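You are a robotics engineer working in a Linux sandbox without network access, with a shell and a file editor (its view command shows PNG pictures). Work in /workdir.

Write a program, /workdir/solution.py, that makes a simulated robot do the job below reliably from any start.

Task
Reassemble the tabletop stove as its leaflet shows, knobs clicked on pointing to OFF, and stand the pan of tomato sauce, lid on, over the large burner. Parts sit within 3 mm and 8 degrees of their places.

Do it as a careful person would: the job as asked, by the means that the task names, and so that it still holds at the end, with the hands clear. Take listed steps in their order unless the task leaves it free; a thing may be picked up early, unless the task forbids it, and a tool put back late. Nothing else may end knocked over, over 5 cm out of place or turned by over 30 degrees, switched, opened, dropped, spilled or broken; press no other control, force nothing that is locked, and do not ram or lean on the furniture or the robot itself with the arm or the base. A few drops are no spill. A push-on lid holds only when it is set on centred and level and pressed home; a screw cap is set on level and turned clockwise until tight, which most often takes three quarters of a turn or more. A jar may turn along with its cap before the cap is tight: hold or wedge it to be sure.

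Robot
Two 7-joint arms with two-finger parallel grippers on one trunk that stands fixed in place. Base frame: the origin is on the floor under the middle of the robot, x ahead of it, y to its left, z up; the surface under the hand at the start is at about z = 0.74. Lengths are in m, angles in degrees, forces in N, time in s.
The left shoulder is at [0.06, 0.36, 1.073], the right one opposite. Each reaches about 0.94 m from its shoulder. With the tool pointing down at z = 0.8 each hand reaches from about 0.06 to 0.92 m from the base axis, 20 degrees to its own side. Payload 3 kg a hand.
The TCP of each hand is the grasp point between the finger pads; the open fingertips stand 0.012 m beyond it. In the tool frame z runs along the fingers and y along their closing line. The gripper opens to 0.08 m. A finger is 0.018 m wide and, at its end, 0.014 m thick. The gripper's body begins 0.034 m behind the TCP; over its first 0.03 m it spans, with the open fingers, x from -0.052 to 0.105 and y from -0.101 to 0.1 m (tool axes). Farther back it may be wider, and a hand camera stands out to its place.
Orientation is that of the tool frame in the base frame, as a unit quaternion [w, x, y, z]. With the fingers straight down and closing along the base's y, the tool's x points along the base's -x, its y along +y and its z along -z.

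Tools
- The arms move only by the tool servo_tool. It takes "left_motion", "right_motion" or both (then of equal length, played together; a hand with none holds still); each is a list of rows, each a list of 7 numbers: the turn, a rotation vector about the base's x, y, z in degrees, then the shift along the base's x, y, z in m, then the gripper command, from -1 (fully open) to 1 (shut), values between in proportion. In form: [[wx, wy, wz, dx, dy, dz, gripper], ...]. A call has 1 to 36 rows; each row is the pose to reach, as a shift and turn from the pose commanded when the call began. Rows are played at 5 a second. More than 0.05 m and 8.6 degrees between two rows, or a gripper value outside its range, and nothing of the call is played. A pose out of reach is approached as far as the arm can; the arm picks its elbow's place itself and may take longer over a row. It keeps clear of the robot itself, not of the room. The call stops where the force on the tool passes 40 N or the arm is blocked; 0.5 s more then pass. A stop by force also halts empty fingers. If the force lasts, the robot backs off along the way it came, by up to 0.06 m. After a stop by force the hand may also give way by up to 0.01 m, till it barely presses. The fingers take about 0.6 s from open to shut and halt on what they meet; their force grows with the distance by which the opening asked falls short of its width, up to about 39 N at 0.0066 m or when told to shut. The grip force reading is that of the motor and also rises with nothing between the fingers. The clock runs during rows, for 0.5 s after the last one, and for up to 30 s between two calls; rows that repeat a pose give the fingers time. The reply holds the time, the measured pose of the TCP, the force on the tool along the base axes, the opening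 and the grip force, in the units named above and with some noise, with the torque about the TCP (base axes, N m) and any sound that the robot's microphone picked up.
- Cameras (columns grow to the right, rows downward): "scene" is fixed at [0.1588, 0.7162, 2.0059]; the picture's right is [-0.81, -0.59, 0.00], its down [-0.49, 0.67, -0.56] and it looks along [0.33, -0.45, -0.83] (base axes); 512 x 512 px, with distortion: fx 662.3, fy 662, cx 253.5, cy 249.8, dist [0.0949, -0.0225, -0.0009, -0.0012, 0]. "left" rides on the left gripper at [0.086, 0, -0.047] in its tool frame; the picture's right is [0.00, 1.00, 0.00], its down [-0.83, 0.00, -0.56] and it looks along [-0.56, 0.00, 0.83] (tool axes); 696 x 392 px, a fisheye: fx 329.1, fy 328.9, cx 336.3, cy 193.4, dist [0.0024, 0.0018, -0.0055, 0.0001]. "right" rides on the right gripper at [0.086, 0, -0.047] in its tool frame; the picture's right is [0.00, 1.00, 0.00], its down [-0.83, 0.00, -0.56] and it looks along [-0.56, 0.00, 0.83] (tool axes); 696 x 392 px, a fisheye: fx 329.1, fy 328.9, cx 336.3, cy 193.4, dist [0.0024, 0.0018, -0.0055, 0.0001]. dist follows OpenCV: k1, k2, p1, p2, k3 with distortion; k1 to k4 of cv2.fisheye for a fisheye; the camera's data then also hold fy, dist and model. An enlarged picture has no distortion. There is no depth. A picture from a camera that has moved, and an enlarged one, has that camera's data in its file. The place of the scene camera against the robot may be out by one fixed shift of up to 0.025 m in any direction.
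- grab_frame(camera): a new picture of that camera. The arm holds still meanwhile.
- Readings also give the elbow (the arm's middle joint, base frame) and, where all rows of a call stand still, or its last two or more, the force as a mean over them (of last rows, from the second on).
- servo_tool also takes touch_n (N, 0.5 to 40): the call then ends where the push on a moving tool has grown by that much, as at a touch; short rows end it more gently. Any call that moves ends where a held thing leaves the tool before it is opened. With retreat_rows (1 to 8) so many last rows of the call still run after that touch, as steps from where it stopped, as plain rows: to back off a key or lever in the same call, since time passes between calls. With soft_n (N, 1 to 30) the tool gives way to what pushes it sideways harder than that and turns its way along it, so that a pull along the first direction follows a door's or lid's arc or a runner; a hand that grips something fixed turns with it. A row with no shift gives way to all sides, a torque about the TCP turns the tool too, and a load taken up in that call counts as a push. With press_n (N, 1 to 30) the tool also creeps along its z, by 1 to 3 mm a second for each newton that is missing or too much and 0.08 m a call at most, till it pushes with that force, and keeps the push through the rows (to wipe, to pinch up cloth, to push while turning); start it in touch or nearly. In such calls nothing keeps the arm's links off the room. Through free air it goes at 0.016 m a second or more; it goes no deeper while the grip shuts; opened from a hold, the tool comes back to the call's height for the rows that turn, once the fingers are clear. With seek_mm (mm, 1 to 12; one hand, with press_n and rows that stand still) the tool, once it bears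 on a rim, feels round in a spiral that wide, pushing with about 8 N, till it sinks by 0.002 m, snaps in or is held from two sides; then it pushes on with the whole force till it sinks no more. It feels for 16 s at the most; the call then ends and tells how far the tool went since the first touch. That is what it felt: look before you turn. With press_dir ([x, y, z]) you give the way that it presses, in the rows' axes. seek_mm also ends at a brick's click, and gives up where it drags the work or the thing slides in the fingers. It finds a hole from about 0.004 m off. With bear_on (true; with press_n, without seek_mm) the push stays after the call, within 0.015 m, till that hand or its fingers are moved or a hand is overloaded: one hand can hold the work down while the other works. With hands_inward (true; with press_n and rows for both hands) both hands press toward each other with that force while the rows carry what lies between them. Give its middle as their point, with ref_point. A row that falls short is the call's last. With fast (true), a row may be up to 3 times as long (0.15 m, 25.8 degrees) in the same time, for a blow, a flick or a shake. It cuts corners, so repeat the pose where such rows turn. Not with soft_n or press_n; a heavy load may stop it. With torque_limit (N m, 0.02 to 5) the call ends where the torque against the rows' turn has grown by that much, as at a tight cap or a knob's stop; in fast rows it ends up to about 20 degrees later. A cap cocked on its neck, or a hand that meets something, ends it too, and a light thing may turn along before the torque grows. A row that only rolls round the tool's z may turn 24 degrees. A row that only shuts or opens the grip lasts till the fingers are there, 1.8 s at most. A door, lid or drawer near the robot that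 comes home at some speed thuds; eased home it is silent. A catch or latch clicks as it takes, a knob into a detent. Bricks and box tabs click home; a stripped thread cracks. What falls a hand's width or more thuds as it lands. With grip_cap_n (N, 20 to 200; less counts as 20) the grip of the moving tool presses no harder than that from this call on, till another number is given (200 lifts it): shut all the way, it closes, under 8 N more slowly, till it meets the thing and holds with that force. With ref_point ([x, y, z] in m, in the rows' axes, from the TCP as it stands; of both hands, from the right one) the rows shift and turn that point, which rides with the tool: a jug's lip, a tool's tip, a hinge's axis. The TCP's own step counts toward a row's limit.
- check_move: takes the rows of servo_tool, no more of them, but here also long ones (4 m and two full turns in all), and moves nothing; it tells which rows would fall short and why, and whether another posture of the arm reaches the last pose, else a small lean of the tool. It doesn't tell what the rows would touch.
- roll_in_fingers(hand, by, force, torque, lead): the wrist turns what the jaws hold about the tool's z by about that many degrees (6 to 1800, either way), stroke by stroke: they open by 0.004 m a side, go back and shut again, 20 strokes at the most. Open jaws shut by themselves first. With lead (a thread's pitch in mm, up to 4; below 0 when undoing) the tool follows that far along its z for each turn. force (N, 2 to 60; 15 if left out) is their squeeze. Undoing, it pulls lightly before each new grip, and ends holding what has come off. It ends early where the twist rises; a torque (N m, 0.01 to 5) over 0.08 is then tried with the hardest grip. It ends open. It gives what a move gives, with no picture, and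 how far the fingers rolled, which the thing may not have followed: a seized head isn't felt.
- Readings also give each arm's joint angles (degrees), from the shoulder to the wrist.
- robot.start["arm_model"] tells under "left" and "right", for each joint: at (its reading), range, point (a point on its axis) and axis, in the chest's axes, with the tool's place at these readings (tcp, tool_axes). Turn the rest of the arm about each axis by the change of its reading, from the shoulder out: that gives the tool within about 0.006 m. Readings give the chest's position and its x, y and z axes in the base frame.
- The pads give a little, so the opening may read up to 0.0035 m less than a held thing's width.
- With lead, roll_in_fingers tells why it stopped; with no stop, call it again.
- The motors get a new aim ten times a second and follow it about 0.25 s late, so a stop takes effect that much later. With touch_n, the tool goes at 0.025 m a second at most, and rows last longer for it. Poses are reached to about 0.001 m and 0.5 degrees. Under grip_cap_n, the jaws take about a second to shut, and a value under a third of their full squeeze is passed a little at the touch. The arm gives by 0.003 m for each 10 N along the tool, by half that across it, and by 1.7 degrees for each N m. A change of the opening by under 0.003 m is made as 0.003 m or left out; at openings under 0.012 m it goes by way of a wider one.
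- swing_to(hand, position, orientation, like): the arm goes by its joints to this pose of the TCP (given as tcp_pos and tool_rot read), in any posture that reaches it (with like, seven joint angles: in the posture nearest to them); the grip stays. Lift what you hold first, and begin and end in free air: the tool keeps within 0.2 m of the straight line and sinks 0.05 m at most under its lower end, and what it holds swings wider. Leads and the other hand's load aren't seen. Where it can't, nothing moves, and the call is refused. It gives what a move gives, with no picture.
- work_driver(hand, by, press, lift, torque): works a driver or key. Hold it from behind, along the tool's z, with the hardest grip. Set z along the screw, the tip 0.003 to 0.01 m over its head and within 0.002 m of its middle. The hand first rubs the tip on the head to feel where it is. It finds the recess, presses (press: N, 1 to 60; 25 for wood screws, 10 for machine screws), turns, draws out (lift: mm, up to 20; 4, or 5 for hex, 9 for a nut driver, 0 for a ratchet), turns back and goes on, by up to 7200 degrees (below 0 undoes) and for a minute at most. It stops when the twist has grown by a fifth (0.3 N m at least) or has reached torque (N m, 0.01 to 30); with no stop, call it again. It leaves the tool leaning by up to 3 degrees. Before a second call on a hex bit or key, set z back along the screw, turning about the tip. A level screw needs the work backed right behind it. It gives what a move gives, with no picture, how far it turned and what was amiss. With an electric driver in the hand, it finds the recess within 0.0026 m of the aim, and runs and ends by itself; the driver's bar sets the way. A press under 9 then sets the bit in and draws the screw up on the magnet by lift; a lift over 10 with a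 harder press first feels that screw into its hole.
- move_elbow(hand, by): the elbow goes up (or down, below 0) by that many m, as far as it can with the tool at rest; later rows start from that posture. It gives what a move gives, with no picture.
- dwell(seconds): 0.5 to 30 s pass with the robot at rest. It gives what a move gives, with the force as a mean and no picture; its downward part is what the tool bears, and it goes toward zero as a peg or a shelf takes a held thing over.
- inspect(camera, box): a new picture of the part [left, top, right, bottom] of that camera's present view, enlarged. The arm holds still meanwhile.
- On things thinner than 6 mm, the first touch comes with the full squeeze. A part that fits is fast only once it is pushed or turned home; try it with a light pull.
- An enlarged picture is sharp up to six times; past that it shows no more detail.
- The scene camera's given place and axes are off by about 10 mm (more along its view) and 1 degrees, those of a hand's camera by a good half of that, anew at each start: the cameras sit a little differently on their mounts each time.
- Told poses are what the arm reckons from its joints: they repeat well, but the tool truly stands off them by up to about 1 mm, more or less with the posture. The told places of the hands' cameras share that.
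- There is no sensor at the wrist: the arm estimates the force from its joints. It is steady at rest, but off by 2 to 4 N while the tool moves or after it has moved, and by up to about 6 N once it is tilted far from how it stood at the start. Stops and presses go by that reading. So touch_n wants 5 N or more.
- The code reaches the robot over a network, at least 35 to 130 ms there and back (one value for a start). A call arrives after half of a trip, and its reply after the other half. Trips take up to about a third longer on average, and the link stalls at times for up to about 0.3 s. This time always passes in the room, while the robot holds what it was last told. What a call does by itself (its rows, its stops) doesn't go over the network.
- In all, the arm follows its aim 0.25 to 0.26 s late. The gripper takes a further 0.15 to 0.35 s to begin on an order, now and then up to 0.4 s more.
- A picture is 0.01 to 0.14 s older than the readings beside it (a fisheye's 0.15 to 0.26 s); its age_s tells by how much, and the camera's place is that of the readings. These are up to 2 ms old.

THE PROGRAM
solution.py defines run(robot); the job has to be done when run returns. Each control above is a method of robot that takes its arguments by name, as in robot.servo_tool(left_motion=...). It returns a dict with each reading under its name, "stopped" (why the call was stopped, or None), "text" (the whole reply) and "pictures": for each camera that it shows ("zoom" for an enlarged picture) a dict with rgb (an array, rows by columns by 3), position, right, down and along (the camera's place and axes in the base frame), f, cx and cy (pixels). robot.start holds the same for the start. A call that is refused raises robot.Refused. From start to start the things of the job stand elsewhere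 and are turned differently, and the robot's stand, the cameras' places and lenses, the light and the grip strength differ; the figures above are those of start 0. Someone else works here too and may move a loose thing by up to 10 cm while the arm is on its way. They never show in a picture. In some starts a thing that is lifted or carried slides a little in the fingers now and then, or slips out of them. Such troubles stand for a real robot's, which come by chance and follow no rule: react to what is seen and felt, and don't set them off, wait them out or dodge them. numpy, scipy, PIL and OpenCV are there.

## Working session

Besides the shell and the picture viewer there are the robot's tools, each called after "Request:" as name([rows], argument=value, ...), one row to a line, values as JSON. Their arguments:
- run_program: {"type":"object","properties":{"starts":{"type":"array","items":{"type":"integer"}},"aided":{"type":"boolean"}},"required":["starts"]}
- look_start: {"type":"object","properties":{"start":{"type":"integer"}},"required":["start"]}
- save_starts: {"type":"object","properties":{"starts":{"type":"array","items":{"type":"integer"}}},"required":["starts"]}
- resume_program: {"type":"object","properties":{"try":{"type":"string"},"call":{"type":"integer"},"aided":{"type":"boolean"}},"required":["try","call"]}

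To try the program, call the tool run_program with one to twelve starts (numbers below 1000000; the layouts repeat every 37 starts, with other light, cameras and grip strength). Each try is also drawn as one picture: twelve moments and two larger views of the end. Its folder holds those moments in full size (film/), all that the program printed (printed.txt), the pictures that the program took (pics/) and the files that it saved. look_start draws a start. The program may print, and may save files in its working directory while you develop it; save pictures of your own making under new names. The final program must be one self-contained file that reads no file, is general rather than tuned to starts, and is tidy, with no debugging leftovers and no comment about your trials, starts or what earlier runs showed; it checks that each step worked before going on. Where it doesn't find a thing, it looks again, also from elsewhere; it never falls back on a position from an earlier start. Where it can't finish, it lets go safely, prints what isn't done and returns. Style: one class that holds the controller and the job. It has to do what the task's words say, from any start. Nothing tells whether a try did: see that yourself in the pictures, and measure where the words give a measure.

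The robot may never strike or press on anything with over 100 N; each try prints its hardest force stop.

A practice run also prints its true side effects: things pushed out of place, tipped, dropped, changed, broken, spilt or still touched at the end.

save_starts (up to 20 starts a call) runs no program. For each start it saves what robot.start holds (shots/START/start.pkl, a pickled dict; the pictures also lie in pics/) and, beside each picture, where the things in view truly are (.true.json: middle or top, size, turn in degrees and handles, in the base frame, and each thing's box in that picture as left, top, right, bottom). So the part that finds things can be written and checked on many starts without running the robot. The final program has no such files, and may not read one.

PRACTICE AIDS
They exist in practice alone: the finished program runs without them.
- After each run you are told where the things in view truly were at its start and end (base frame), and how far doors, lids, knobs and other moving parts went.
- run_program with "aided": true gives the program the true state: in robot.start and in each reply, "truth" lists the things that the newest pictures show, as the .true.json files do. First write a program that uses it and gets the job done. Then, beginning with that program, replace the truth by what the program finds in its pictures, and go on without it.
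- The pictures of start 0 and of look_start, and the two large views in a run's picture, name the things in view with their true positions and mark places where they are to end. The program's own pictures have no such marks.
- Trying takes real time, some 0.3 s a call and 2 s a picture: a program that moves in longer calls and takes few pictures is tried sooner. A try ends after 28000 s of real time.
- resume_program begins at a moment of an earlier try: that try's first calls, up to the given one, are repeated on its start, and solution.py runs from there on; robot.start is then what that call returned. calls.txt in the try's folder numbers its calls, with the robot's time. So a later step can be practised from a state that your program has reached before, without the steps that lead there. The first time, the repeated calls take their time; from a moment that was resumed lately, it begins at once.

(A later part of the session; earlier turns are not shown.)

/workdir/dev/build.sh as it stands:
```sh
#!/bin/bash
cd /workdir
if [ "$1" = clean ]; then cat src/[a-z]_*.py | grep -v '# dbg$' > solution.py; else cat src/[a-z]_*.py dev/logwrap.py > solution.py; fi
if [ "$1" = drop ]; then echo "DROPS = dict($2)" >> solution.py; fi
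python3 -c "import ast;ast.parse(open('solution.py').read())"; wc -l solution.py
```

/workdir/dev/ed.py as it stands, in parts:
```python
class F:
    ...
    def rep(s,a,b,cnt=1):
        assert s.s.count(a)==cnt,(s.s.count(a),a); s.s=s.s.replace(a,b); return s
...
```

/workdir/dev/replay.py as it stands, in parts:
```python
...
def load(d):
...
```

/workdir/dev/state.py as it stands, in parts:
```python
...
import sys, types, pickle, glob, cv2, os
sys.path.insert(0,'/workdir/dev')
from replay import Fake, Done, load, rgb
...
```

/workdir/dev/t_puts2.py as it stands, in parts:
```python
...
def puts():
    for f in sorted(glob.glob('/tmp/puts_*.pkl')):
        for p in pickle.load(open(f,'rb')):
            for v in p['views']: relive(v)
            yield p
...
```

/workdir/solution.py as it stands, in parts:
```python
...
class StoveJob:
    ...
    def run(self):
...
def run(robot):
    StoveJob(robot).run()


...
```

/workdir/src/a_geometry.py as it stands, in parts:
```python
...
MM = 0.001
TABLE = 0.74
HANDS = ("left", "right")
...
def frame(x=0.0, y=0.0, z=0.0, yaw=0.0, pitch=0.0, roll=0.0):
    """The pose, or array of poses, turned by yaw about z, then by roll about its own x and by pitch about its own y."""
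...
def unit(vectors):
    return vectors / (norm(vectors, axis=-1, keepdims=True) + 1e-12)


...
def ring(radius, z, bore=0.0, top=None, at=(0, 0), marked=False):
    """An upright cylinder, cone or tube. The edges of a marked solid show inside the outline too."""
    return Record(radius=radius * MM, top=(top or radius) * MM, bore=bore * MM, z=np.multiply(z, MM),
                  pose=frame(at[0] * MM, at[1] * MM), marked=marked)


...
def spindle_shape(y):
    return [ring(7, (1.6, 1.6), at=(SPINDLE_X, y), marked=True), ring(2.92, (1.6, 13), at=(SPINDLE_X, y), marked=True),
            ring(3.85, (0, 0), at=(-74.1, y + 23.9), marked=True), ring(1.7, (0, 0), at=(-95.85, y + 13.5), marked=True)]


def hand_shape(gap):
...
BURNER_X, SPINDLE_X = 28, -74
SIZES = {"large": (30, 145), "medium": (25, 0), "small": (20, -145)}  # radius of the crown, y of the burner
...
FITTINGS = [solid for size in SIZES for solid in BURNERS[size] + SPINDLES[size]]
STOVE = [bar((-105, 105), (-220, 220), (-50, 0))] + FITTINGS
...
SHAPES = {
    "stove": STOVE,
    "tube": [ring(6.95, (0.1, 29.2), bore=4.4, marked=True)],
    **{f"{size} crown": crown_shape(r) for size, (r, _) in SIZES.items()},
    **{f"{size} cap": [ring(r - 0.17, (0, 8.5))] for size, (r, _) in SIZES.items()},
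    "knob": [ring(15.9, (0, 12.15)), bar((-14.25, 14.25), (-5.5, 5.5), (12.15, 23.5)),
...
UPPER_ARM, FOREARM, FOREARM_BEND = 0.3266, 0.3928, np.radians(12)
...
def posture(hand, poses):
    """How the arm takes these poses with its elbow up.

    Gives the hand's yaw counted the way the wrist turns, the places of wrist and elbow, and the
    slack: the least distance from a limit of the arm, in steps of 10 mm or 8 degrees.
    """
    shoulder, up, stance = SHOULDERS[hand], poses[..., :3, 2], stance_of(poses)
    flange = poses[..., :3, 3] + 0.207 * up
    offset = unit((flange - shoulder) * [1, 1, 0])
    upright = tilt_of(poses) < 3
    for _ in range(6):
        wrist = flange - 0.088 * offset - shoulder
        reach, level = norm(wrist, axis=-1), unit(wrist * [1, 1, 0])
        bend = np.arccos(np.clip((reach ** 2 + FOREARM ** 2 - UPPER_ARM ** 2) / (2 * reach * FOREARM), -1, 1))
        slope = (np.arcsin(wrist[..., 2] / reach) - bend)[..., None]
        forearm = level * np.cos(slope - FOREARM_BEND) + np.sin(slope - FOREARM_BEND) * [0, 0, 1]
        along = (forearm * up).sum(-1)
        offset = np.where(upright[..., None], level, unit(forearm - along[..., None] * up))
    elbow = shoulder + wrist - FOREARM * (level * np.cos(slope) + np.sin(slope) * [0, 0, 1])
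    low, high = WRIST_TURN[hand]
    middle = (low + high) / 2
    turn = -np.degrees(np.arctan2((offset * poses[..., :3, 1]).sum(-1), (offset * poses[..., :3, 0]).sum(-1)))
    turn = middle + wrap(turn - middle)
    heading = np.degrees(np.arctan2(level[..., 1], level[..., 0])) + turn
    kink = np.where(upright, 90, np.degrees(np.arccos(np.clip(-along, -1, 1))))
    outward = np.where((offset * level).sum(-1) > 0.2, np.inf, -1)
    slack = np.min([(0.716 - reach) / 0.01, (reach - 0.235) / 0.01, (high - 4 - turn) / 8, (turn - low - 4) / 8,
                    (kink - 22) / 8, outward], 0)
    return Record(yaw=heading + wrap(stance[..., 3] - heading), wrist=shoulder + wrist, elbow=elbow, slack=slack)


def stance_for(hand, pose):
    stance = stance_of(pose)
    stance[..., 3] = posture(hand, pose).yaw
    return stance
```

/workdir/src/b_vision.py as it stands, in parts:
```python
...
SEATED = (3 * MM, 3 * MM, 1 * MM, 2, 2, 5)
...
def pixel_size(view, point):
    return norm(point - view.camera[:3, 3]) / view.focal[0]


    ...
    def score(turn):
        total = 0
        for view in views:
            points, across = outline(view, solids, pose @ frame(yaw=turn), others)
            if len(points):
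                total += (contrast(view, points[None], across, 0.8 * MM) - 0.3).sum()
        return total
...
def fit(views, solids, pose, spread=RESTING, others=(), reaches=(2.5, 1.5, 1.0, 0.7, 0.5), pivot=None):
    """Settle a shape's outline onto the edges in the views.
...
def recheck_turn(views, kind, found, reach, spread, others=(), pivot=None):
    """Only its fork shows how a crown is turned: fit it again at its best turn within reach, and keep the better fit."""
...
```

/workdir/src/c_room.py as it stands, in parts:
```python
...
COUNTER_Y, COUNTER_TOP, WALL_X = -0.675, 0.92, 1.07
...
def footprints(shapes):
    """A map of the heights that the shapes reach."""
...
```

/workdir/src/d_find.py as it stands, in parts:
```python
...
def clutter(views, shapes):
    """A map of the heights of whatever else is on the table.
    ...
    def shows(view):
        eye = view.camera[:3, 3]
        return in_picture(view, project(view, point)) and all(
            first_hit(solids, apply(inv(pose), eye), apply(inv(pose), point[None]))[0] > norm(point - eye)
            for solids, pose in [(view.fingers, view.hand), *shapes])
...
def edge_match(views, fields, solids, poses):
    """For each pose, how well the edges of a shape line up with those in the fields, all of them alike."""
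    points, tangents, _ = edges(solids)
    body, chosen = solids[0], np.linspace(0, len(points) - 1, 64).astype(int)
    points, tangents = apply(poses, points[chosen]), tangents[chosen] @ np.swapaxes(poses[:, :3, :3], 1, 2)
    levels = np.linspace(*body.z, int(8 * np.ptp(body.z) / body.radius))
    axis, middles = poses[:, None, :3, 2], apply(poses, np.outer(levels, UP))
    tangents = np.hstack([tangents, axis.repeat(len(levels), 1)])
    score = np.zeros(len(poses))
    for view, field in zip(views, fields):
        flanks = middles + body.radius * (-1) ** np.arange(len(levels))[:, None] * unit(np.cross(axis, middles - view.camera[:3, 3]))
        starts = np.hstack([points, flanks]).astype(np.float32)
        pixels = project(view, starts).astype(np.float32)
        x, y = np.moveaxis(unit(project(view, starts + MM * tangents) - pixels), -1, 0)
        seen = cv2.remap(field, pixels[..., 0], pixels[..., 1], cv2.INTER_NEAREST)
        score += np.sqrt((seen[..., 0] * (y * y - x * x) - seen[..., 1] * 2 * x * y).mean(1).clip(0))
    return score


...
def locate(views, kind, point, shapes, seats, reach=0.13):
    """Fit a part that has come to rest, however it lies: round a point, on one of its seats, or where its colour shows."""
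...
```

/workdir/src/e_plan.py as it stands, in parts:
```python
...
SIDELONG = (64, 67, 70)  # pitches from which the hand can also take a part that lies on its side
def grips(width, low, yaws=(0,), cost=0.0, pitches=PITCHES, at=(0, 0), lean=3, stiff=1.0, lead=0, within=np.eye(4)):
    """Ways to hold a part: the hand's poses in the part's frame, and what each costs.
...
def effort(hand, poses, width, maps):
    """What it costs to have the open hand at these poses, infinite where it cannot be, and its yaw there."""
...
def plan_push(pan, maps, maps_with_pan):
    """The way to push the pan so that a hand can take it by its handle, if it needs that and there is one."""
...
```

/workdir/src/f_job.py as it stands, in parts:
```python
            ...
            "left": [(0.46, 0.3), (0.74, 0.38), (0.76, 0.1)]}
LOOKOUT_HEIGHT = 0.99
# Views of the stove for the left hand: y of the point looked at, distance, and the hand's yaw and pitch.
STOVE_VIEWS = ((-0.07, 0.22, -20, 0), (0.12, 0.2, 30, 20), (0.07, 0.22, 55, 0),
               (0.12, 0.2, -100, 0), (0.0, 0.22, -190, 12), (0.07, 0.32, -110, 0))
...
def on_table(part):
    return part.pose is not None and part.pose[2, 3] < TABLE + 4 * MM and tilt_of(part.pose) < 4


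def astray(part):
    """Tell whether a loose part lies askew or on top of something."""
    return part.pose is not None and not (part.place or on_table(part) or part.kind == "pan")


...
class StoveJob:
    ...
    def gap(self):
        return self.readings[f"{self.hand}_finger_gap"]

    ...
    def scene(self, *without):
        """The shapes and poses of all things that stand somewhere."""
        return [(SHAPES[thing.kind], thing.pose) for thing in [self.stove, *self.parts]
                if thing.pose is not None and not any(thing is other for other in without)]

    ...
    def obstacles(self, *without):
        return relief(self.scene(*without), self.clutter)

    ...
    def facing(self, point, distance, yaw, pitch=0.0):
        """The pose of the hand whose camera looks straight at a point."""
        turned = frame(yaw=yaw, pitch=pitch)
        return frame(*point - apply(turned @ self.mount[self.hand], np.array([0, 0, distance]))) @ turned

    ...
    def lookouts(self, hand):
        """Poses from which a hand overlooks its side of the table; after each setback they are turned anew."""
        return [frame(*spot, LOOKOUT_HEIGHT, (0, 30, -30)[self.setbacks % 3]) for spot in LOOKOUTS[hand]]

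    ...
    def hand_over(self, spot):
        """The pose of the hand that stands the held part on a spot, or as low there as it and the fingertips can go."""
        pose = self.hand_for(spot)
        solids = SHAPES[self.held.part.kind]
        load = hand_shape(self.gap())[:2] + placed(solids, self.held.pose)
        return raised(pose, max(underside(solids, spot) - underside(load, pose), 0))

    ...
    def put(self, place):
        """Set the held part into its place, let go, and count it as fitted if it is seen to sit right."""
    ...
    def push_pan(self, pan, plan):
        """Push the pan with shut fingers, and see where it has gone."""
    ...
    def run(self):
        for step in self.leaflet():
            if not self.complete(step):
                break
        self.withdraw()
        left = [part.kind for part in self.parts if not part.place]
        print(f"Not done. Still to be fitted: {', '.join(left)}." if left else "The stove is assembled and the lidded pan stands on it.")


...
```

```bash
cd /workdir && grep -n "\.rgb\|\.elbow" src/*.py dev/*.py | head -20; cat dev/logwrap.py | head -80; cat src/[a-z]_*.py | grep -v '# dbg$' | awk 'length>120{n++} length>125{print length": "$0} END{print n" lines over 120"}'; python -m pyflakes --version; python -m flake8 --version; python -m pylint --version; python --version
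```

```text
dev/ba.py:13:        if uv.min()<1 or uv[...,0].max()>v.rgb.shape[1]-2 or uv[...,1].max()>v.rgb.shape[0]-2:
dev/ba.py:15:        im=cv2.remap(v.rgb.astype(np.float32),uv[...,0],uv[...,1],cv2.INTER_LINEAR)
dev/cam.py:7:        s.pic=pic; s.rgb=pic['rgb']; s.fish=pic.get('model')=='fisheye'
dev/geo3.py:13:    v=load(f'runs/006_start1/{n}.pkl',CAL['right']); im=v.rgb[...,::-1].copy()
dev/geo4.py:20:    uv=v.project(np.stack([gx,gy,0*gx+0.745],-1)).astype(np.float32); im=cv2.remap(v.rgb[...,::-1].copy(),uv[...,0],uv[...,1],cv2.INTER_LINEAR)
dev/lib.py:10:    im=((v.rgb[...,::-1]/255.)**gamma*255).astype(np.uint8).copy()
dev/lib.py:22:            v.image=view_of(dict(rgb=v.rgb,f=1,cx=0,cy=0),v.hand,MOUNT,0.08).image; V.append(v)
dev/shape.py:66:            if not hasattr(v,'sm'): v.sm=cv2.GaussianBlur(v.rgb.astype(np.float32),(0,0),1.0)
dev/shape.py:87:        S,R,t,eye=world(par,v); P,N,vis,sil=outline(S,eye); im=((v.rgb[...,::-1]/255.)**0.7*255).astype(np.uint8).copy()
dev/t_ba.py:9:        g=cv2.remap(v.rgb.astype(np.float32),uv[...,0],uv[...,1],cv2.INTER_LINEAR)[...,1]; rr=np.hypot(gx,gy)
dev/t_cal.py:19:    v.image=view_of(dict(rgb=v.rgb,f=1,cx=0,cy=0),v.hand,MOUNT,0.08).image; return v
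dev/t_counter.py:9:    im=((v.rgb[...,::-1]/255.)**0.55*255).astype(np.uint8).copy()
dev/t_fit.py:5:    im=((v.rgb[...,::-1]/255.)**0.6*255).astype(np.uint8).copy()
dev/t_puts2.py:4:    v.image=view_of(dict(rgb=v.rgb,f=1,cx=0,cy=0),v.hand,MOUNT,0.08).image; v.fingers=v.fingers[:6]; v.blurred={}; return v
dev/t_shape.py:6:    im=((v.rgb[...,::-1]/255.)**0.6*255).astype(np.uint8).copy()
dev/t_shape2.py:6:    im=((v.rgb[...,::-1]/255.)**0.6*255).astype(np.uint8).copy()
dev/t_view.py:3:ims=[v.rgb[::-1,::-1,::-1] for v in V]


# ---- development only: log of the calls
_run = run
np.set_printoptions(suppress=True, precision=3, linewidth=200, legacy="1.25")
def show(p): return np.r_[p[:3,3]*1000,np.degrees(np.arctan2(p[1,0],p[0,0])),tilt_of(p)].round(1)
_calls = []
def log(*a):
    with open("dbg.txt", "a") as f: print(f"[{len(_calls)}]", *a, file=f)
def dump(job, views, kind, point):
    import pickle
    things=[(t.kind,t.pose) for t in [job.stove,*job.parts] if t.pose is not None]
    V=[{k:v for k,v in vars(w).items() if k not in("image","blurred","rgb")} for w in views]
    calls=[i+1 for i,c in enumerate(_calls) if c[0]=="inspect"][-len(views):]
    pickle.dump(dict(views=V,calls=calls,kind=kind,point=point,things=things),open(f"loc_{len(_calls)}_{kind.replace(' ','')}.pkl","wb"))
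DROPS = {}
log_ = log
def run(robot):
    import pickle, traceback
    log = _calls
    import random
    rnd = random.Random(int(robot.start["left_tcp_pos"][0]*1e4)+int(robot.start["right_tcp_pos"][1]*1e4)); state = dict(held=None, drop=False, count=0)
    def inject(name, kw):
        held = job.held
        if name != "servo_tool" or not held or "touch_n" in kw: return None
        if state["held"] is not held:
            state.update(held=held, drop=rnd.random() < DROPS.get(held.part.kind.split()[-1], 0))
        key = [k for k in kw if k.endswith("_motion")][0]; rows = kw[key]
        if not state["drop"] or np.hypot(*rows[-1][3:5]) < 0.08 or tilt_of(held.origin) > 4 or held.origin[2,3] > TABLE+0.004: return None
        state["drop"] = False
        k = rnd.randrange(0, max(1, min(7, len(rows) - 3))); opened = max(-1, 1 - 2 * (held.gap + 0.012) / OPEN)
        r = dict(robot.servo_tool(**{key: rows[:k] + [row[:6] + [opened] for row in (rows[k:] + rows[-1:] * 4)[:4]]}))
        r["stopped"] = "INJECTED the held thing left the tool"
        return r
    class Logged:
        start = robot.start
        Refused = robot.Refused
        def __getattr__(self, name):
            def call(**kw):
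                try:
                    r = inject(name, kw) or getattr(robot, name)(**kw)
                except robot.Refused as e:
                    log.append((name, kw, {"refused": str(e)})); raise
                s = dict(r)
                s["pictures"] = {c: {k: v for k, v in p.items() if k != "rgb"} for c, p in r.get("pictures", {}).items()}
                log.append((name, kw, s))
                return r
            return call
    if DROPS.get("misturn"):
        plain, done = StoveJob.slide_in, []
        def slide_in(self, place):
            if "crown" not in place.kind or place.kind in done: return plain(self, place)
            done.append(place.kind); pose = place.pose; place.pose = pose @ frame(yaw=rnd.choice([-1, 1]) * rnd.uniform(6, 10)); log_("MISTURN")
            try: return plain(self, place)
            finally: place.pose = pose
        StoveJob.slide_in = slide_in
    if DROPS.get("topple"):
        plain_put, toppled = StoveJob.put, []
        def put(self, place):
            if place.kind.split()[-1] != DROPS["topple"] or any(p is place for p in toppled): return plain_put(self, place)
            toppled.append(place); maps = self.obstacles()
            for _ in range(300):
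                x, y = rnd.uniform(0.45, 0.85), rnd.uniform(-0.3, 0.13)
                pose = frame(x, y, max(heights_under(maps[-1], np.array([x, y])), TABLE) + 0.06, rnd.uniform(-180, 180), 42)
                if effort(self.hand, pose[None], 0.03, maps)[0][0] < 2: break
            self.travel(pose, rest=2); self.held = None; self.set_grip(self.gap() + 0.02); self.suspect(self.pose()[:3, 3]); log_("TOPPLE", show(pose))
            raise Trouble("toppled")
        StoveJob.put = put
    if DROPS.get("rake"):
        plain_adv, raked = StoveJob.advance, []
        def advance(self):
            global EASY_REACH
            if self.surveyed and not self.missing() and not self.mishaps:
                for name in ("tube", "cap", "crown"):
                    if name not in raked:
                        raked.append(name)
                        far = lambda p: min(norm(p.pose[:2, 3] - s[:2]) for s in SHOULDERS.values())
                        for part in sorted((p for p in self.parts if name in p.kind and not p.place), key=far, reverse=True):
                            EASY_REACH = far(part) - 0.06
                            try:
131:     fits = [fit([view], FITTINGS, pose, (0.01, 0.01, 0.01, 1, 1, 3), reaches=(5, 4, 3, 2.5, 1.5, 1, 0.7, 0.5)) for pose in guesses]
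129:     heights = np.max([footprints(shapes), (TABLE + clutter) * (clutter > 0), COUNTER_TOP * (y < COUNTER_Y), 2 * (x > WALL_X)], 0)
126:         cost = 10 * max(short, 0) + abs(bow) + 2 * max(needed.max() - 0.93, 0) - 0.1 * (np.ptp(turning) + np.ptp(leaning) - 2)
133:         flanks = middles + body.radius * (-1) ** np.arange(len(levels))[:, None] * unit(np.cross(axis, middles - view.camera[:3, 3]))
132:     return [grips(2 * r, 2, beside, lean=9), grips(2 * r, 2, beside + 180, cost=6), grips(2 * r, 7, np.arange(0, 360, 10), cost=12),
133:         cost = care * ways.cost[:, None, None] + take[:, :, None] + put[:, None] + abs(take_yaw[:, :, None] - put_yaw[:, None]) / 200
126:     """The best way to put a stand's ring round a part that is far out, and the shift that then draws it well within reach."""
135: NUDGES = ((0, 0, 0), (0, 0, 0), (0.7, 0, 2), (-0.7, 0, -2), (0, 0.7, -2), (0, -0.7, 2), (1, 1, 0), (-1, -1, 0), (1, -1, 0), (-1, 1, 0))
134: KIT = [*["tube"] * 3, *(f"{size} {name}" for name in ("crown", "cap") for size in SIZES), *["knob"] * 3, *["stand"] * 3, "pan", "lid"]
127:         return [(solids, pose) for solids, pose in self.scene(*without) if solids is STOVE or norm(pose[:3, 3] - point) < 0.22]
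126:         poses = np.array([self.facing(point, 0.27, yaw, pitch) for yaw in range(-180, 180, 15) for pitch in (-15, 0, 20, 40)])
126:             found = locate(views, part.kind, point, self.scene(), [seat for seat in seats if norm(seat[:3, 3] - point) < 0.2])
126:         """Look for the missing parts: at the mishaps, from where the hand is, from all the lookouts, and closely all over."""
135:             return Record(kind=kind, base=below.part, marks=SHAPES[below.kind], depth=depth * MM, part=None, pose=frame(z=height * MM))
134:         plan = best(spot for spot in self.free_spots(part, yaws, part.pose) if astray(part) or norm((spot - part.pose)[:2, 3]) > 0.05)
128:         i, j = min(zip(*linear_sum_assignment(cost)), key=lambda at: cost[at] + (getattr(plans[at], "hand", None) != self.hand))
127:             cost += abs(yaw - stance_for(self.hand, self.pose())[3]) / 200 + norm(spots[:, :3, 3] - self.pose()[:3, 3], axis=1)
126:         if places[0].kind == "pan" and on_table(pan) and (plan := plan_push(pan.pose, self.obstacles(pan), self.obstacles())):
137:         print(f"Not done. Still to be fitted: {', '.join(left)}." if left else "The stove is assembled and the lidded pan stands on it.")
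42 lines over 120
Python 3.13.15
python3.13: No module named pyflakes
python3.13: No module named flake8
python3.13: No module named pylint
```

```bash
cd /workdir && cat dev/ed.py; ls dev
```

```text
class F:
    def __init__(s,p): s.p='/workdir/src/'+p; s.s=open(s.p).read()
    def rep(s,a,b,cnt=1):
        assert s.s.count(a)==cnt,(s.s.count(a),a); s.s=s.s.replace(a,b); return s
    def between(s,a,b,new):
        i=s.s.index(a); j=s.s.index(b,i) if b else len(s.s); s.s=s.s[:i]+new+s.s[j:]; return s
    def __enter__(s): return s
    def __exit__(s,t,*a):
        if t is None: open(s.p,'w').write(s.s)
ba.py
base.py
build.sh
calls.py
cam.py
cmd.py
conv.py
e1.py
ed.py
feet.pkl
founds.py
geo1.py
geo2.py
geo3.py
geo4.py
grips.py
holds.py
ins.py
jams.py
knobz.py
lib.py
logwrap.py
mk_clut.py
mont.py
mount1_left.pkl
mount1_right.pkl
mountref1_left.pkl
mountref1_right.pkl
pic.py
replay.py
shape.py
slides.py
slips.py
state.py
stats.py
sum.py
t_20.py
t_20b.py
t_20c.py
t_210.py
t_ba.py
t_cal.py
t_cal2.py
t_check.py
t_clut.py
t_counter.py
t_find.py
t_fit.py
t_fp.py
t_hold.py
t_ik.py
t_loc.py
t_loc2.py
t_loc3.py
t_lying.py
t_mem.py
t_pan.py
t_plan.py
t_plan2.py
t_prof.py
t_puts.py
t_puts2.py
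t_rake.py
t_rake2.py
t_route.py
t_shape.py
t_shape2.py
t_slide.py
t_slide2.py
t_slide3.py
t_smoke.py
t_stove.py
t_swing.py
t_turn.py
t_view.py
t_views.py
trace.py
truth.py
wind.py
```

```bash
cd /workdir && dev/build.sh clean && cp solution.py /tmp/before.py && grep -n '' src/[a-z]_*.py | grep -v '# dbg$' | awk -F: '{l=$0; sub(/^[^:]*:[0-9]*:/,"",l); if(length(l)>120) print $1":"$2":"length(l)":"l}'
```

```text
1750 solution.py
src/a_geometry.py:125:121:            ring(3.85, (0, 0), at=(-74.1, y + 23.9), marked=True), ring(1.7, (0, 0), at=(-95.85, y + 13.5), marked=True)]
src/b_vision.py:17:123:    return Record(image=np.dstack([(red + green + blue) / 3, 1.2 * (red - blue), 1.2 * (red - green)]), rgb=picture["rgb"],
src/b_vision.py:157:121:    """Only its fork shows how a crown is turned: fit it again at its best turn within reach, and keep the better fit."""
src/b_vision.py:181:131:    fits = [fit([view], FITTINGS, pose, (0.01, 0.01, 0.01, 1, 1, 3), reaches=(5, 4, 3, 2.5, 1.5, 1, 0.7, 0.5)) for pose in guesses]
src/c_room.py:29:129:    heights = np.max([footprints(shapes), (TABLE + clutter) * (clutter > 0), COUNTER_TOP * (y < COUNTER_Y), 2 * (x > WALL_X)], 0)
src/c_room.py:31:125:    return [cv2.dilate(heights.astype(np.float32), np.uint8(np.hypot(cells[:, None], cells) <= margin + 1e-6)) + 0.7 * margin
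src/c_room.py:72:126:        cost = 10 * max(short, 0) + abs(bow) + 2 * max(needed.max() - 0.93, 0) - 0.1 * (np.ptp(turning) + np.ptp(leaning) - 2)
src/d_find.py:74:124:    """The places on the table, or at a level over it, that look most like a kind of part, with their scores from 0 to 1."""
src/d_find.py:101:125:    foreign = np.array([np.where(shown > 0, found["grey"] + found["brass"] + found["red"], np.nan) for found, shown in maps])
src/d_find.py:105:122:    large = cv2.morphologyEx(cv2.morphologyEx(taken, cv2.MORPH_CLOSE, np.ones((7, 7))), cv2.MORPH_OPEN, np.ones((25, 50)))
src/d_find.py:153:133:        flanks = middles + body.radius * (-1) ** np.arange(len(levels))[:, None] * unit(np.cross(axis, middles - view.camera[:3, 3]))
src/d_find.py:187:123:    """Fit a part that has come to rest, however it lies: round a point, on one of its seats, or where its colour shows."""
src/d_find.py:192:122:    fields = [[cv2.GaussianBlur(field, (0, 0), 0.6 * step / pixel_size(view, point)) for view, field in zip(views, sharp)]
src/d_find.py:208:121:            poses = tries[np.arange(len(poses)), score.argmax(1)][np.argsort(-score.max(1))[:int(0.72 * len(poses)) + 1]]
src/e_plan.py:31:122:    """Best is a grip that shows the fork to the camera and leaves the wrist some play; none may pinch the fork itself."""
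src/e_plan.py:33:132:    return [grips(2 * r, 2, beside, lean=9), grips(2 * r, 2, beside + 180, cost=6), grips(2 * r, 7, np.arange(0, 360, 10), cost=12),
src/e_plan.py:38:125:    "tube": [grips(14, 14.5, lead=10), grips(14, 17, (0, 180), cost=12, at=(5, 0)), grips(14, 12, cost=30, pitches=SIDELONG),
src/e_plan.py:46:122:    "stand": [grips(6, 40.5, (180,), at=(40, 45)), grips(6, 40.5, cost=0.5, pitches=(*PITCHES, 50, 60, 70), at=(40, 45))],
src/e_plan.py:82:133:        cost = care * ways.cost[:, None, None] + take[:, :, None] + put[:, None] + abs(take_yaw[:, :, None] - put_yaw[:, None]) / 200
src/e_plan.py:85:122:            options.append(Record(cost=cost[way, i, j], hand=hand, width=ways.width, take=takes[way, i], put=puts[way, j],
src/e_plan.py:122:126:    """The best way to put a stand's ring round a part that is far out, and the shift that then draws it well within reach."""
src/e_plan.py:175:121:    cost = np.min([effort(hand, poses, ways.width, maps)[0] for hand in HANDS], 0) + abs(turns) / 60 + 0.8 * (turns != 0)
src/f_job.py:14:135:NUDGES = ((0, 0, 0), (0, 0, 0), (0.7, 0, 2), (-0.7, 0, -2), (0, 0.7, -2), (0, -0.7, 2), (1, 1, 0), (-1, -1, 0), (1, -1, 0), (-1, 1, 0))
src/f_job.py:16:134:KIT = [*["tube"] * 3, *(f"{size} {name}" for name in ("crown", "cap") for size in SIZES), *["knob"] * 3, *["stand"] * 3, "pan", "lid"]
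src/f_job.py:185:127:        return [(solids, pose) for solids, pose in self.scene(*without) if solids is STOVE or norm(pose[:3, 3] - point) < 0.22]
src/f_job.py:220:126:        poses = np.array([self.facing(point, 0.27, yaw, pitch) for yaw in range(-180, 180, 15) for pitch in (-15, 0, 20, 40)])
src/f_job.py:291:124:                    candidates.append(Record(kind=kind, pose=found.pose, found=found.found, score=score * found.found ** 2))
src/f_job.py:297:123:                self.clutter[cv2.dilate(footprints([(SHAPES[candidate.kind], candidate.pose)]), np.ones((21, 21))) > 0] = 0
src/f_job.py:332:126:            found = locate(views, part.kind, point, self.scene(), [seat for seat in seats if norm(seat[:3, 3] - point) < 0.2])
src/f_job.py:340:124:        """Look round a spot for the missing parts and, once there are none, for any that have been knocked out of place."""
src/f_job.py:355:126:        """Look for the missing parts: at the mishaps, from where the hand is, from all the lookouts, and closely all over."""
src/f_job.py:364:123:            stations += [(hand, pose) for pose in sorted(self.lookouts(hand), key=lambda pose: norm((pose - here)[:2, 3]))]
src/f_job.py:371:121:        for spot in sorted(product((0.52, 0.76), (-0.46, -0.22, 0.02, 0.26)), key=lambda spot: norm(spot - here[:2, 3])):
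src/f_job.py:423:124:        self.held = Record(part=part, pose=hold, gap=self.gap(), origin=part.pose, pace=0.45 if part.kind == "pan" else 0.9,
src/f_job.py:556:121:        found = recheck_turn(views, part.kind, fit(views, SHAPES[part.kind], target, SEATED, others), 25, SEATED, others)
src/f_job.py:600:135:            return Record(kind=kind, base=below.part, marks=SHAPES[below.kind], depth=depth * MM, part=None, pose=frame(z=height * MM))
src/f_job.py:640:134:        plan = best(spot for spot in self.free_spots(part, yaws, part.pose) if astray(part) or norm((spot - part.pose)[:2, 3]) > 0.05)
src/f_job.py:699:128:        i, j = min(zip(*linear_sum_assignment(cost)), key=lambda at: cost[at] + (getattr(plans[at], "hand", None) != self.hand))
src/f_job.py:716:125:            cost, yaw = effort(self.hand, np.reshape([self.hand_over(spot) for spot in spots], (-1, 4, 4)), self.gap(), maps)
src/f_job.py:717:127:            cost += abs(yaw - stance_for(self.hand, self.pose())[3]) / 200 + norm(spots[:, :3, 3] - self.pose()[:3, 3], axis=1)
src/f_job.py:755:126:        if places[0].kind == "pan" and on_table(pan) and (plan := plan_push(pan.pose, self.obstacles(pan), self.obstacles())):
src/f_job.py:801:137:        print(f"Not done. Still to be fitted: {', '.join(left)}." if left else "The stove is assembled and the lidded pan stands on it.")
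```

```bash
cd /workdir && cat > /tmp/tidy.py <<'EOF'
import sys; sys.path.insert(0,'/workdir/dev')
from ed import F
with F('a_geometry.py') as f:
    f.rep('''    return [ring(7, (1.6, 1.6), at=(SPINDLE_X, y), marked=True), ring(2.92, (1.6, 13), at=(SPINDLE_X, y), marked=True),
            ring(3.85, (0, 0), at=(-74.1, y + 23.9), marked=True), ring(1.7, (0, 0), at=(-95.85, y + 13.5), marked=True)]''',
'''    return [ring(7, (1.6, 1.6), at=(SPINDLE_X, y), marked=True),
            ring(2.92, (1.6, 13), at=(SPINDLE_X, y), marked=True),
            ring(3.85, (0, 0), at=(-74.1, y + 23.9), marked=True),
            ring(1.7, (0, 0), at=(-95.85, y + 13.5), marked=True)]''')
    f.rep('''    Gives the hand's yaw counted the way the wrist turns, the places of wrist and elbow, and the
    slack: the least distance from a limit of the arm, in steps of 10 mm or 8 degrees.''',
'''    Gives the hand's yaw counted the way the wrist turns, the place of the wrist, and the slack:
    the least distance from a limit of the arm, in steps of 10 mm or 8 degrees.''')
    f.rep('''    elbow = shoulder + wrist - FOREARM * (level * np.cos(slope) + np.sin(slope) * [0, 0, 1])
''','')
    f.rep('wrist=shoulder + wrist, elbow=elbow, slack=slack','wrist=shoulder + wrist, slack=slack')
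with F('b_vision.py') as f:
    f.rep(''', 1.2 * (red - green)]), rgb=picture["rgb"],''',''', 1.2 * (red - green)]),''')
    f.rep('"""Only its fork shows how a crown is turned: fit it again at its best turn within reach, and keep the better fit."""',
          '"""Only its fork shows how a crown is turned: fit it again at its best turn in reach, and keep the better fit."""')
    f.rep('''    fits = [fit([view], FITTINGS, pose, (0.01, 0.01, 0.01, 1, 1, 3), reaches=(5, 4, 3, 2.5, 1.5, 1, 0.7, 0.5)) for pose in guesses]''',
'''    fits = [fit([view], FITTINGS, pose, (0.01, 0.01, 0.01, 1, 1, 3), reaches=(5, 4, 3, 2.5, 1.5, 1, 0.7, 0.5))
            for pose in guesses]''')
with F('c_room.py') as f:
    f.rep('''    heights = np.max([footprints(shapes), (TABLE + clutter) * (clutter > 0), COUNTER_TOP * (y < COUNTER_Y), 2 * (x > WALL_X)], 0)
''','''    heights = np.max([footprints(shapes), (TABLE + clutter) * (clutter > 0),
                      COUNTER_TOP * (y < COUNTER_Y), 2 * (x > WALL_X)], 0).astype(np.float32)
''')
    f.rep('cv2.dilate(heights.astype(np.float32), np.uint8(','cv2.dilate(heights, np.uint8(')
    f.rep('''        cost = 10 * max(short, 0) + abs(bow) + 2 * max(needed.max() - 0.93, 0) - 0.1 * (np.ptp(turning) + np.ptp(leaning) - 2)
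''','''        haste = 2 - np.ptp(turning) - np.ptp(leaning)
        cost = 10 * max(short, 0) + abs(bow) + 2 * max(needed.max() - 0.93, 0) + 0.1 * haste
''')
with F('d_find.py') as f:
    f.rep('"""The places on the table, or at a level over it, that look most like a kind of part, with their scores from 0 to 1."""',
          '"""The places on the table, or at a level over it, that look most like a kind of part, with scores from 0 to 1."""')
    f.rep('''    foreign = np.array([np.where(shown > 0, found["grey"] + found["brass"] + found["red"], np.nan) for found, shown in maps])''',
'''    foreign = [np.where(shown > 0, found["grey"] + found["brass"] + found["red"], np.nan) for found, shown in maps]''')
    f.rep('''    large = cv2.morphologyEx(cv2.morphologyEx(taken, cv2.MORPH_CLOSE, np.ones((7, 7))), cv2.MORPH_OPEN, np.ones((25, 50)))
''','''    large = cv2.morphologyEx(taken, cv2.MORPH_CLOSE, np.ones((7, 7)))
    large = cv2.morphologyEx(large, cv2.MORPH_OPEN, np.ones((25, 50)))
''')
    f.rep('''    score = np.zeros(len(poses))
    for view, field in zip(views, fields):
        flanks = middles + body.radius * (-1) ** np.arange(len(levels))[:, None] * unit(np.cross(axis, middles - view.camera[:3, 3]))
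''','''    sides, score = body.radius * (-1) ** np.arange(len(levels))[:, None], np.zeros(len(poses))
    for view, field in zip(views, fields):
        flanks = middles + sides * unit(np.cross(axis, middles - view.camera[:3, 3]))
''')
    f.rep('"""Fit a part that has come to rest, however it lies: round a point, on one of its seats, or where its colour shows."""',
          '"""Fit a part that has come to rest, however it lies: round a point, on a seat, or where its colour shows."""')
    f.rep('''    fields = [[cv2.GaussianBlur(field, (0, 0), 0.6 * step / pixel_size(view, point)) for view, field in zip(views, sharp)]
              for step in steps]''','''    fields = [[cv2.GaussianBlur(field, (0, 0), 0.6 * step / pixel_size(view, point))
               for view, field in zip(views, sharp)] for step in steps]''')
    f.rep('''            poses = tries[np.arange(len(poses)), score.argmax(1)][np.argsort(-score.max(1))[:int(0.72 * len(poses)) + 1]]
''','''            kept = np.argsort(-score.max(1))[:int(0.72 * len(poses)) + 1]
            poses = tries[kept, score.argmax(1)[kept]]
''')
with F('e_plan.py') as f:
    f.rep('"""Best is a grip that shows the fork to the camera and leaves the wrist some play; none may pinch the fork itself."""',
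          '"""Best is a grip that shows the fork to the camera and leaves the wrist some play; none may pinch the fork."""')
    f.rep('''grips(2 * r, 2, beside + 180, cost=6), grips(2 * r, 7, np.arange(0, 360, 10), cost=12),
''','''grips(2 * r, 2, beside + 180, cost=6),
            grips(2 * r, 7, np.arange(0, 360, 10), cost=12),
''')
    f.rep('''cost=12, at=(5, 0)), grips(14, 12, cost=30, pitches=SIDELONG),
''','''cost=12, at=(5, 0)),
             grips(14, 12, cost=30, pitches=SIDELONG),
''')
    f.rep('''at=(40, 45)), grips(6, 40.5, cost=0.5,''','''at=(40, 45)),
              grips(6, 40.5, cost=0.5,''')
    f.rep('''        cost = care * ways.cost[:, None, None] + take[:, :, None] + put[:, None] + abs(take_yaw[:, :, None] - put_yaw[:, None]) / 200
        cost += norm(target[:3, 3] - origin[:3, 3])
''','''        cost = care * ways.cost[:, None, None] + take[:, :, None] + put[:, None]
        cost += abs(take_yaw[:, :, None] - put_yaw[:, None]) / 200 + norm(target[:3, 3] - origin[:3, 3])
''')
    f.rep('''            options.append(Record(cost=cost[way, i, j], hand=hand, width=ways.width, take=takes[way, i], put=puts[way, j],
                                  origin=origin, target=target, turn=turns[j] @ inv(turns[i])))''',
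'''            options.append(Record(cost=cost[way, i, j], hand=hand, width=ways.width, origin=origin, target=target,
                                  take=takes[way, i], put=puts[way, j], turn=turns[j] @ inv(turns[i])))''')
    f.rep('''"""The best way to put a stand's ring round a part that is far out, and the shift that then draws it well within reach."""''',
          '''"""The best way to put a stand's ring round a part that is far out, and the shift that draws it within reach."""''')
    f.rep('''    cost = np.min([effort(hand, poses, ways.width, maps)[0] for hand in HANDS], 0) + abs(turns) / 60 + 0.8 * (turns != 0)
''','''    cost = np.min([effort(hand, poses, ways.width, maps)[0] for hand in HANDS], 0)
    cost += abs(turns) / 60 + 0.8 * (turns != 0)
''')
with F('f_job.py') as f:
    f.rep('''(0, -0.7, 2), (1, 1, 0),''','''(0, -0.7, 2),
          (1, 1, 0),''')
    f.rep('''for size in SIZES), *["knob"] * 3,''','''for size in SIZES),
       *["knob"] * 3,''')
    f.rep('''self.scene(*without) if solids is STOVE or norm(pose[:3, 3] - point) < 0.22]''','''self.scene(*without)
                if solids is STOVE or norm(pose[:3, 3] - point) < 0.22]''')
    f.rep('''        poses = np.array([self.facing(point, 0.27, yaw, pitch) for yaw in range(-180, 180, 15) for pitch in (-15, 0, 20, 40)])''',
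'''        poses = np.array([self.facing(point, 0.27, *way) for way in product(range(-180, 180, 15), (-15, 0, 20, 40))])''')
    f.rep('''                    candidates.append(Record(kind=kind, pose=found.pose, found=found.found, score=score * found.found ** 2))''',
'''                    candidates.append(Record(**vars(found), kind=kind, score=score * found.found ** 2))''')
    f.rep('''                self.clutter[cv2.dilate(footprints([(SHAPES[candidate.kind], candidate.pose)]), np.ones((21, 21))) > 0] = 0
''','''                covered = cv2.dilate(footprints([(SHAPES[candidate.kind], candidate.pose)]), np.ones((21, 21)))
                self.clutter[covered > 0] = 0
''')
    f.rep('''            found = locate(views, part.kind, point, self.scene(), [seat for seat in seats if norm(seat[:3, 3] - point) < 0.2])
''','''            near = [seat for seat in seats if norm(seat[:3, 3] - point) < 0.2]
            found = locate(views, part.kind, point, self.scene(), near)
''')
    f.rep('"""Look round a spot for the missing parts and, once there are none, for any that have been knocked out of place."""',
          '"""Look round a spot for the missing parts and, once there are none, for any knocked out of place."""')
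    f.rep('"""Look for the missing parts: at the mishaps, from where the hand is, from all the lookouts, and closely all over."""',
          '"""Look for the missing parts: at the mishaps, from where the hand is, from the lookouts, closely all over."""')
    f.rep('''            stations += [(hand, pose) for pose in sorted(self.lookouts(hand), key=lambda pose: norm((pose - here)[:2, 3]))]
''','''            lookouts = sorted(self.lookouts(hand), key=lambda pose: norm((pose - here)[:2, 3]))
            stations += [(hand, pose) for pose in lookouts]
''')
    f.rep('''        for spot in sorted(product((0.52, 0.76), (-0.46, -0.22, 0.02, 0.26)), key=lambda spot: norm(spot - here[:2, 3])):''',
'''        for spot in sorted(SEARCH_SPOTS, key=lambda spot: norm(spot - here[:2, 3])):''')
    f.rep('''LOOKOUT_HEIGHT = 0.99
''','''LOOKOUT_HEIGHT = 0.99
SEARCH_SPOTS = list(product((0.52, 0.76), (-0.46, -0.22, 0.02, 0.26)))
''')
    f.rep('''origin=part.pose, pace=0.45 if part.kind == "pan" else 0.9,
                           pitches=(min(pitch - 4, -20), max(pitch + 4, 45)), blocked=False)''','''origin=part.pose, blocked=False,
                           pace=0.45 if part.kind == "pan" else 0.9, pitches=(min(pitch - 4, -20), max(pitch + 4, 45)))''')
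    f.rep('''        found = recheck_turn(views, part.kind, fit(views, SHAPES[part.kind], target, SEATED, others), 25, SEATED, others)
''','''        found = fit(views, SHAPES[part.kind], target, SEATED, others)
        found = recheck_turn(views, part.kind, found, 25, SEATED, others)
''')
    f.rep('''depth=depth * MM, part=None, pose=frame(z=height * MM))''','''depth=depth * MM, part=None,
                          pose=frame(z=height * MM))''')
    f.rep('''part.pose) if astray(part) or norm((spot - part.pose)[:2, 3]) > 0.05)''','''part.pose)
                    if astray(part) or norm((spot - part.pose)[:2, 3]) > 0.05)''')
    f.rep('''        i, j = min(zip(*linear_sum_assignment(cost)), key=lambda at: cost[at] + (getattr(plans[at], "hand", None) != self.hand))''',
'''        pairs = zip(*linear_sum_assignment(cost))
        i, j = min(pairs, key=lambda at: cost[at] + (getattr(plans[at], "hand", None) != self.hand))''')
    f.rep('''            cost, yaw = effort(self.hand, np.reshape([self.hand_over(spot) for spot in spots], (-1, 4, 4)), self.gap(), maps)
            cost += abs(yaw - stance_for(self.hand, self.pose())[3]) / 200 + norm(spots[:, :3, 3] - self.pose()[:3, 3], axis=1)
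''','''            poses, here = np.reshape([self.hand_over(spot) for spot in spots], (-1, 4, 4)), self.pose()
            cost, yaw = effort(self.hand, poses, self.gap(), maps)
            cost += abs(yaw - stance_for(self.hand, here)[3]) / 200 + norm(spots[:, :3, 3] - here[:3, 3], axis=1)
''')
    f.rep('''        if places[0].kind == "pan" and on_table(pan) and (plan := plan_push(pan.pose, self.obstacles(pan), self.obstacles())):
            self.push_pan(pan, plan)
            return
''','''        if places[0].kind == "pan" and on_table(pan):
            push = plan_push(pan.pose, self.obstacles(pan), self.obstacles())
            if push:
                self.push_pan(pan, push)
                return
''')
    f.rep('''        left = [part.kind for part in self.parts if not part.place]
        print(f"Not done. Still to be fitted: {', '.join(left)}." if left else "The stove is assembled and the lidded pan stands on it.")
''','''        unfitted = [part.kind for part in self.parts if not part.place]
        if unfitted:
            print(f"Not done. Still to be fitted: {', '.join(unfitted)}.")
        else:
            print("The stove is assembled and the lidded pan stands on it.")
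''')
EOF
python /tmp/tidy.py && cat >> dev/logwrap.py <<'EOF'
_view_of = view_of
def view_of(picture, *a):
    v = _view_of(picture, *a); v.rgb = picture["rgb"]; return v
EOF
dev/build.sh clean && awk 'length>120{print FILENAME":"FNR": "length}' solution.py; grep -n "log(\|dump(\|show(\|dbg\|open(\|pickle\|truth" solution.py; diff /tmp/before.py solution.py | grep -c '^[<>]'; sed -n 1,30p dev/replay.py
```

```text
1777 solution.py
309:    red, green, blue = np.moveaxis(np.log(rgb + 0.12 * rgb.mean() + 2), -1, 0)
137
from lib import *
class Done(Exception): pass
def load(d):
    st,log=pickle.load(open(d+'/log.pkl','rb'))
    files=[f for f in sorted(glob.glob(d+'/pics/*.png'),key=lambda f:int(f.split('/')[-1].split('_')[0])) if not f.split('/')[-1].startswith('000')]
    k=0
    for n,kw,r in log:
        for c,p in r.get('pictures',{}).items():
            if k<len(files): assert c in files[k],(c,files[k]); p['file']=files[k]
            k+=1
    return st,log
def rgb(r):
    for p in r.get('pictures',{}).values():
        if 'rgb' not in p: p['rgb']=cv2.imread(p['file'])[...,::-1].copy()
    return r
class Fake:
    class Refused(Exception): pass
    def __init__(s,d,stop=None): s.start,s.log=load(d); s.i=0; s.stop=stop or len(s.log)
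    def __getattr__(s,name):
        def call(**kw):
            if s.i>=s.stop: raise Done()
            while name!='servo_tool' and s.log[s.i][0]=='servo_tool':
                s.job.readings.update(s.log[s.i][2]); s.i+=1
            n,k,r=s.log[s.i]
            if n!=name and name=='servo_tool': return {**s.job.readings,'stopped':None,'heard':''}
            assert n==name,(s.i,n,name)
            s.i+=1
            return rgb(r)
        return call
VERBOSE=[True]
```

```bash
cd /workdir && cat > dev/strict.py <<'EOF'
import sys,pickle,glob,cv2,numpy as np,importlib.util
spec=importlib.util.spec_from_file_location('sol',sys.argv[2] if len(sys.argv)>2 else '/workdir/solution.py'); sol=importlib.util.module_from_spec(spec); spec.loader.exec_module(sol)
d=sys.argv[1]
st,log=pickle.load(open(d+'/log.pkl','rb'))
files=[f for f in sorted(glob.glob(d+'/pics/*.png'),key=lambda f:int(f.split('/')[-1].split('_')[0])) if not f.split('/')[-1].startswith('000')]
k=0
for n,kw,r in log:
    for c,p in r.get('pictures',{}).items():
        if k<len(files): p['file']=files[k]
        k+=1
print(d,'pictures',k,'files',len(files))
class Fake:
    class Refused(Exception): pass
    start=st; i=0; worst=0
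    def __getattr__(s,name):
        def call(**kw):
            n,k,r=log[Fake.i]; Fake.i+=1
            assert n==name and set(k)==set(kw),(Fake.i,n,name)
            for key in k:
                if isinstance(k[key],str): assert k[key]==kw[key]
                else:
                    a,b=np.array(k[key],float),np.array(kw[key],float); assert a.shape==b.shape,(Fake.i,key,a.shape,b.shape)
                    Fake.worst=max(Fake.worst,abs(a-b).max())
            for p in r.get('pictures',{}).values():
                if 'rgb' not in p: p['rgb']=cv2.imread(p['file'])[...,::-1].copy()
            return r
        return call
try: sol.run(Fake())
except Exception as e: print('  EXC',repr(e))
print(d,'calls',Fake.i,'of',len(log),'worst',Fake.worst)
EOF
nproc; for s in 255 257 259 260; do OMP_NUM_THREADS=1 timeout 560 python dev/strict.py runs/031_start$s > /tmp/strict_$s.txt 2>&1 & done; wait; cat /tmp/strict_*.txt
```

```text
2
runs/031_start255 pictures 129 files 129
Setback: the large crown slipped out of the fingers.
Setback: the knob is not between the fingers.
The stove is assembled and the lidded pan stands on it.
runs/031_start255 calls 470 of 470 worst 0
runs/031_start257 pictures 130 files 130
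Setback: the stand slipped out of the fingers.
Setback: the stand slipped out of the fingers.
Setback: the pan slipped out of the fingers.
The stove is assembled and the lidded pan stands on it.
runs/031_start257 calls 461 of 461 worst 0
runs/031_start259 pictures 131 files 131
  EXC AssertionError((41, 'left_motion', (10, 7), (9, 7)))
runs/031_start259 calls 41 of 479 worst 0
runs/031_start260 pictures 136 files 136
  EXC AssertionError((41, 'left_motion', (10, 7), (8, 7)))
runs/031_start260 calls 41 of 494 worst 0
```

```bash
cd /workdir && for s in 259 260; do OMP_NUM_THREADS=1 timeout 560 python dev/strict.py runs/031_start$s /tmp/before.py > /tmp/strictb_$s.txt 2>&1 & done; wait; cat /tmp/strictb_*.txt; grep -n "^\[4[01]\]\|^\[39\]" runs/031_start259/dbg.txt runs/031_start260/dbg.txt | tail -8
```

```text
runs/031_start259 pictures 131 files 131
Setback: the large crown is not between the fingers.
Setback: the small crown slipped out of the fingers.
Setback: the medium crown slipped out of the fingers.
The stove is assembled and the lidded pan stands on it.
runs/031_start259 calls 479 of 479 worst 0
runs/031_start260 pictures 136 files 136
Setback: the medium crown slipped out of the fingers.
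Setback: the small cap slipped out of the fingers.
Setback: the stand slipped out of the fingers.
The stove is assembled and the lidded pan stands on it.
runs/031_start260 calls 494 of 494 worst 0
runs/031_start260/dbg.txt:13:[40] found stand [832.3 191.6 740.1  20.9   0. ] 0.89 0.38
runs/031_start260/dbg.txt:14:[40] found tube [781.5  77.3 740.4  -0.    0. ] 0.66 0.37
runs/031_start260/dbg.txt:15:[40] found stand [566.6 349.7 740.1   2.6   0. ] 0.87 0.36
runs/031_start260/dbg.txt:16:[40] found large crown [717.  335.6 740.6  16.1   0. ] 0.72 0.36
runs/031_start260/dbg.txt:17:[40] found tube [825.9 -65.4 740.4  -0.    0. ] 0.63 0.34
runs/031_start260/dbg.txt:18:[40] found medium crown [907.2 328.7 740.7 -34.6   0. ] 0.73 0.27
runs/031_start260/dbg.txt:19:[40] found pan [ 898.3 -439.   740.3 -107.2    0. ] 0.62 0.23
runs/031_start260/dbg.txt:20:[40] 87s tube [781.5  77.3 740.    0.    0. ] -> place left [-160.    4.    0.] [   0.614   -0.125    0.821 -159.424    4.       0.   ] 1.2
```

```bash
cd /workdir && python - <<'EOF'
import sys; sys.path.insert(0,'/workdir/dev')
from ed import F
with F('e_plan.py') as f:
    f.rep('''        cost = care * ways.cost[:, None, None] + take[:, :, None] + put[:, None]
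        cost += abs(take_yaw[:, :, None] - put_yaw[:, None]) / 200 + norm(target[:3, 3] - origin[:3, 3])
''','''        winding = abs(take_yaw[:, :, None] - put_yaw[:, None]) / 200
        cost = care * ways.cost[:, None, None] + take[:, :, None] + put[:, None] + winding
        cost += norm(target[:3, 3] - origin[:3, 3])
''')
EOF
dev/build.sh clean; for s in 259 260; do OMP_NUM_THREADS=1 timeout 560 python dev/strict.py runs/031_start$s > /tmp/strict_$s.txt 2>&1 & done; wait; cat /tmp/strict_259.txt /tmp/strict_260.txt
```

```text
1778 solution.py
runs/031_start259 pictures 131 files 131
Setback: the large crown is not between the fingers.
Setback: the small crown slipped out of the fingers.
Setback: the medium crown slipped out of the fingers.
The stove is assembled and the lidded pan stands on it.
runs/031_start259 calls 479 of 479 worst 0
runs/031_start260 pictures 136 files 136
Setback: the medium crown slipped out of the fingers.
Setback: the small cap slipped out of the fingers.
Setback: the stand slipped out of the fingers.
The stove is assembled and the lidded pan stands on it.
runs/031_start260 calls 494 of 494 worst 0
```

```bash
cd /workdir && cp -r src bak/v10_src && cp solution.py bak/v10_clean.py
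```

```text
(no output)
```

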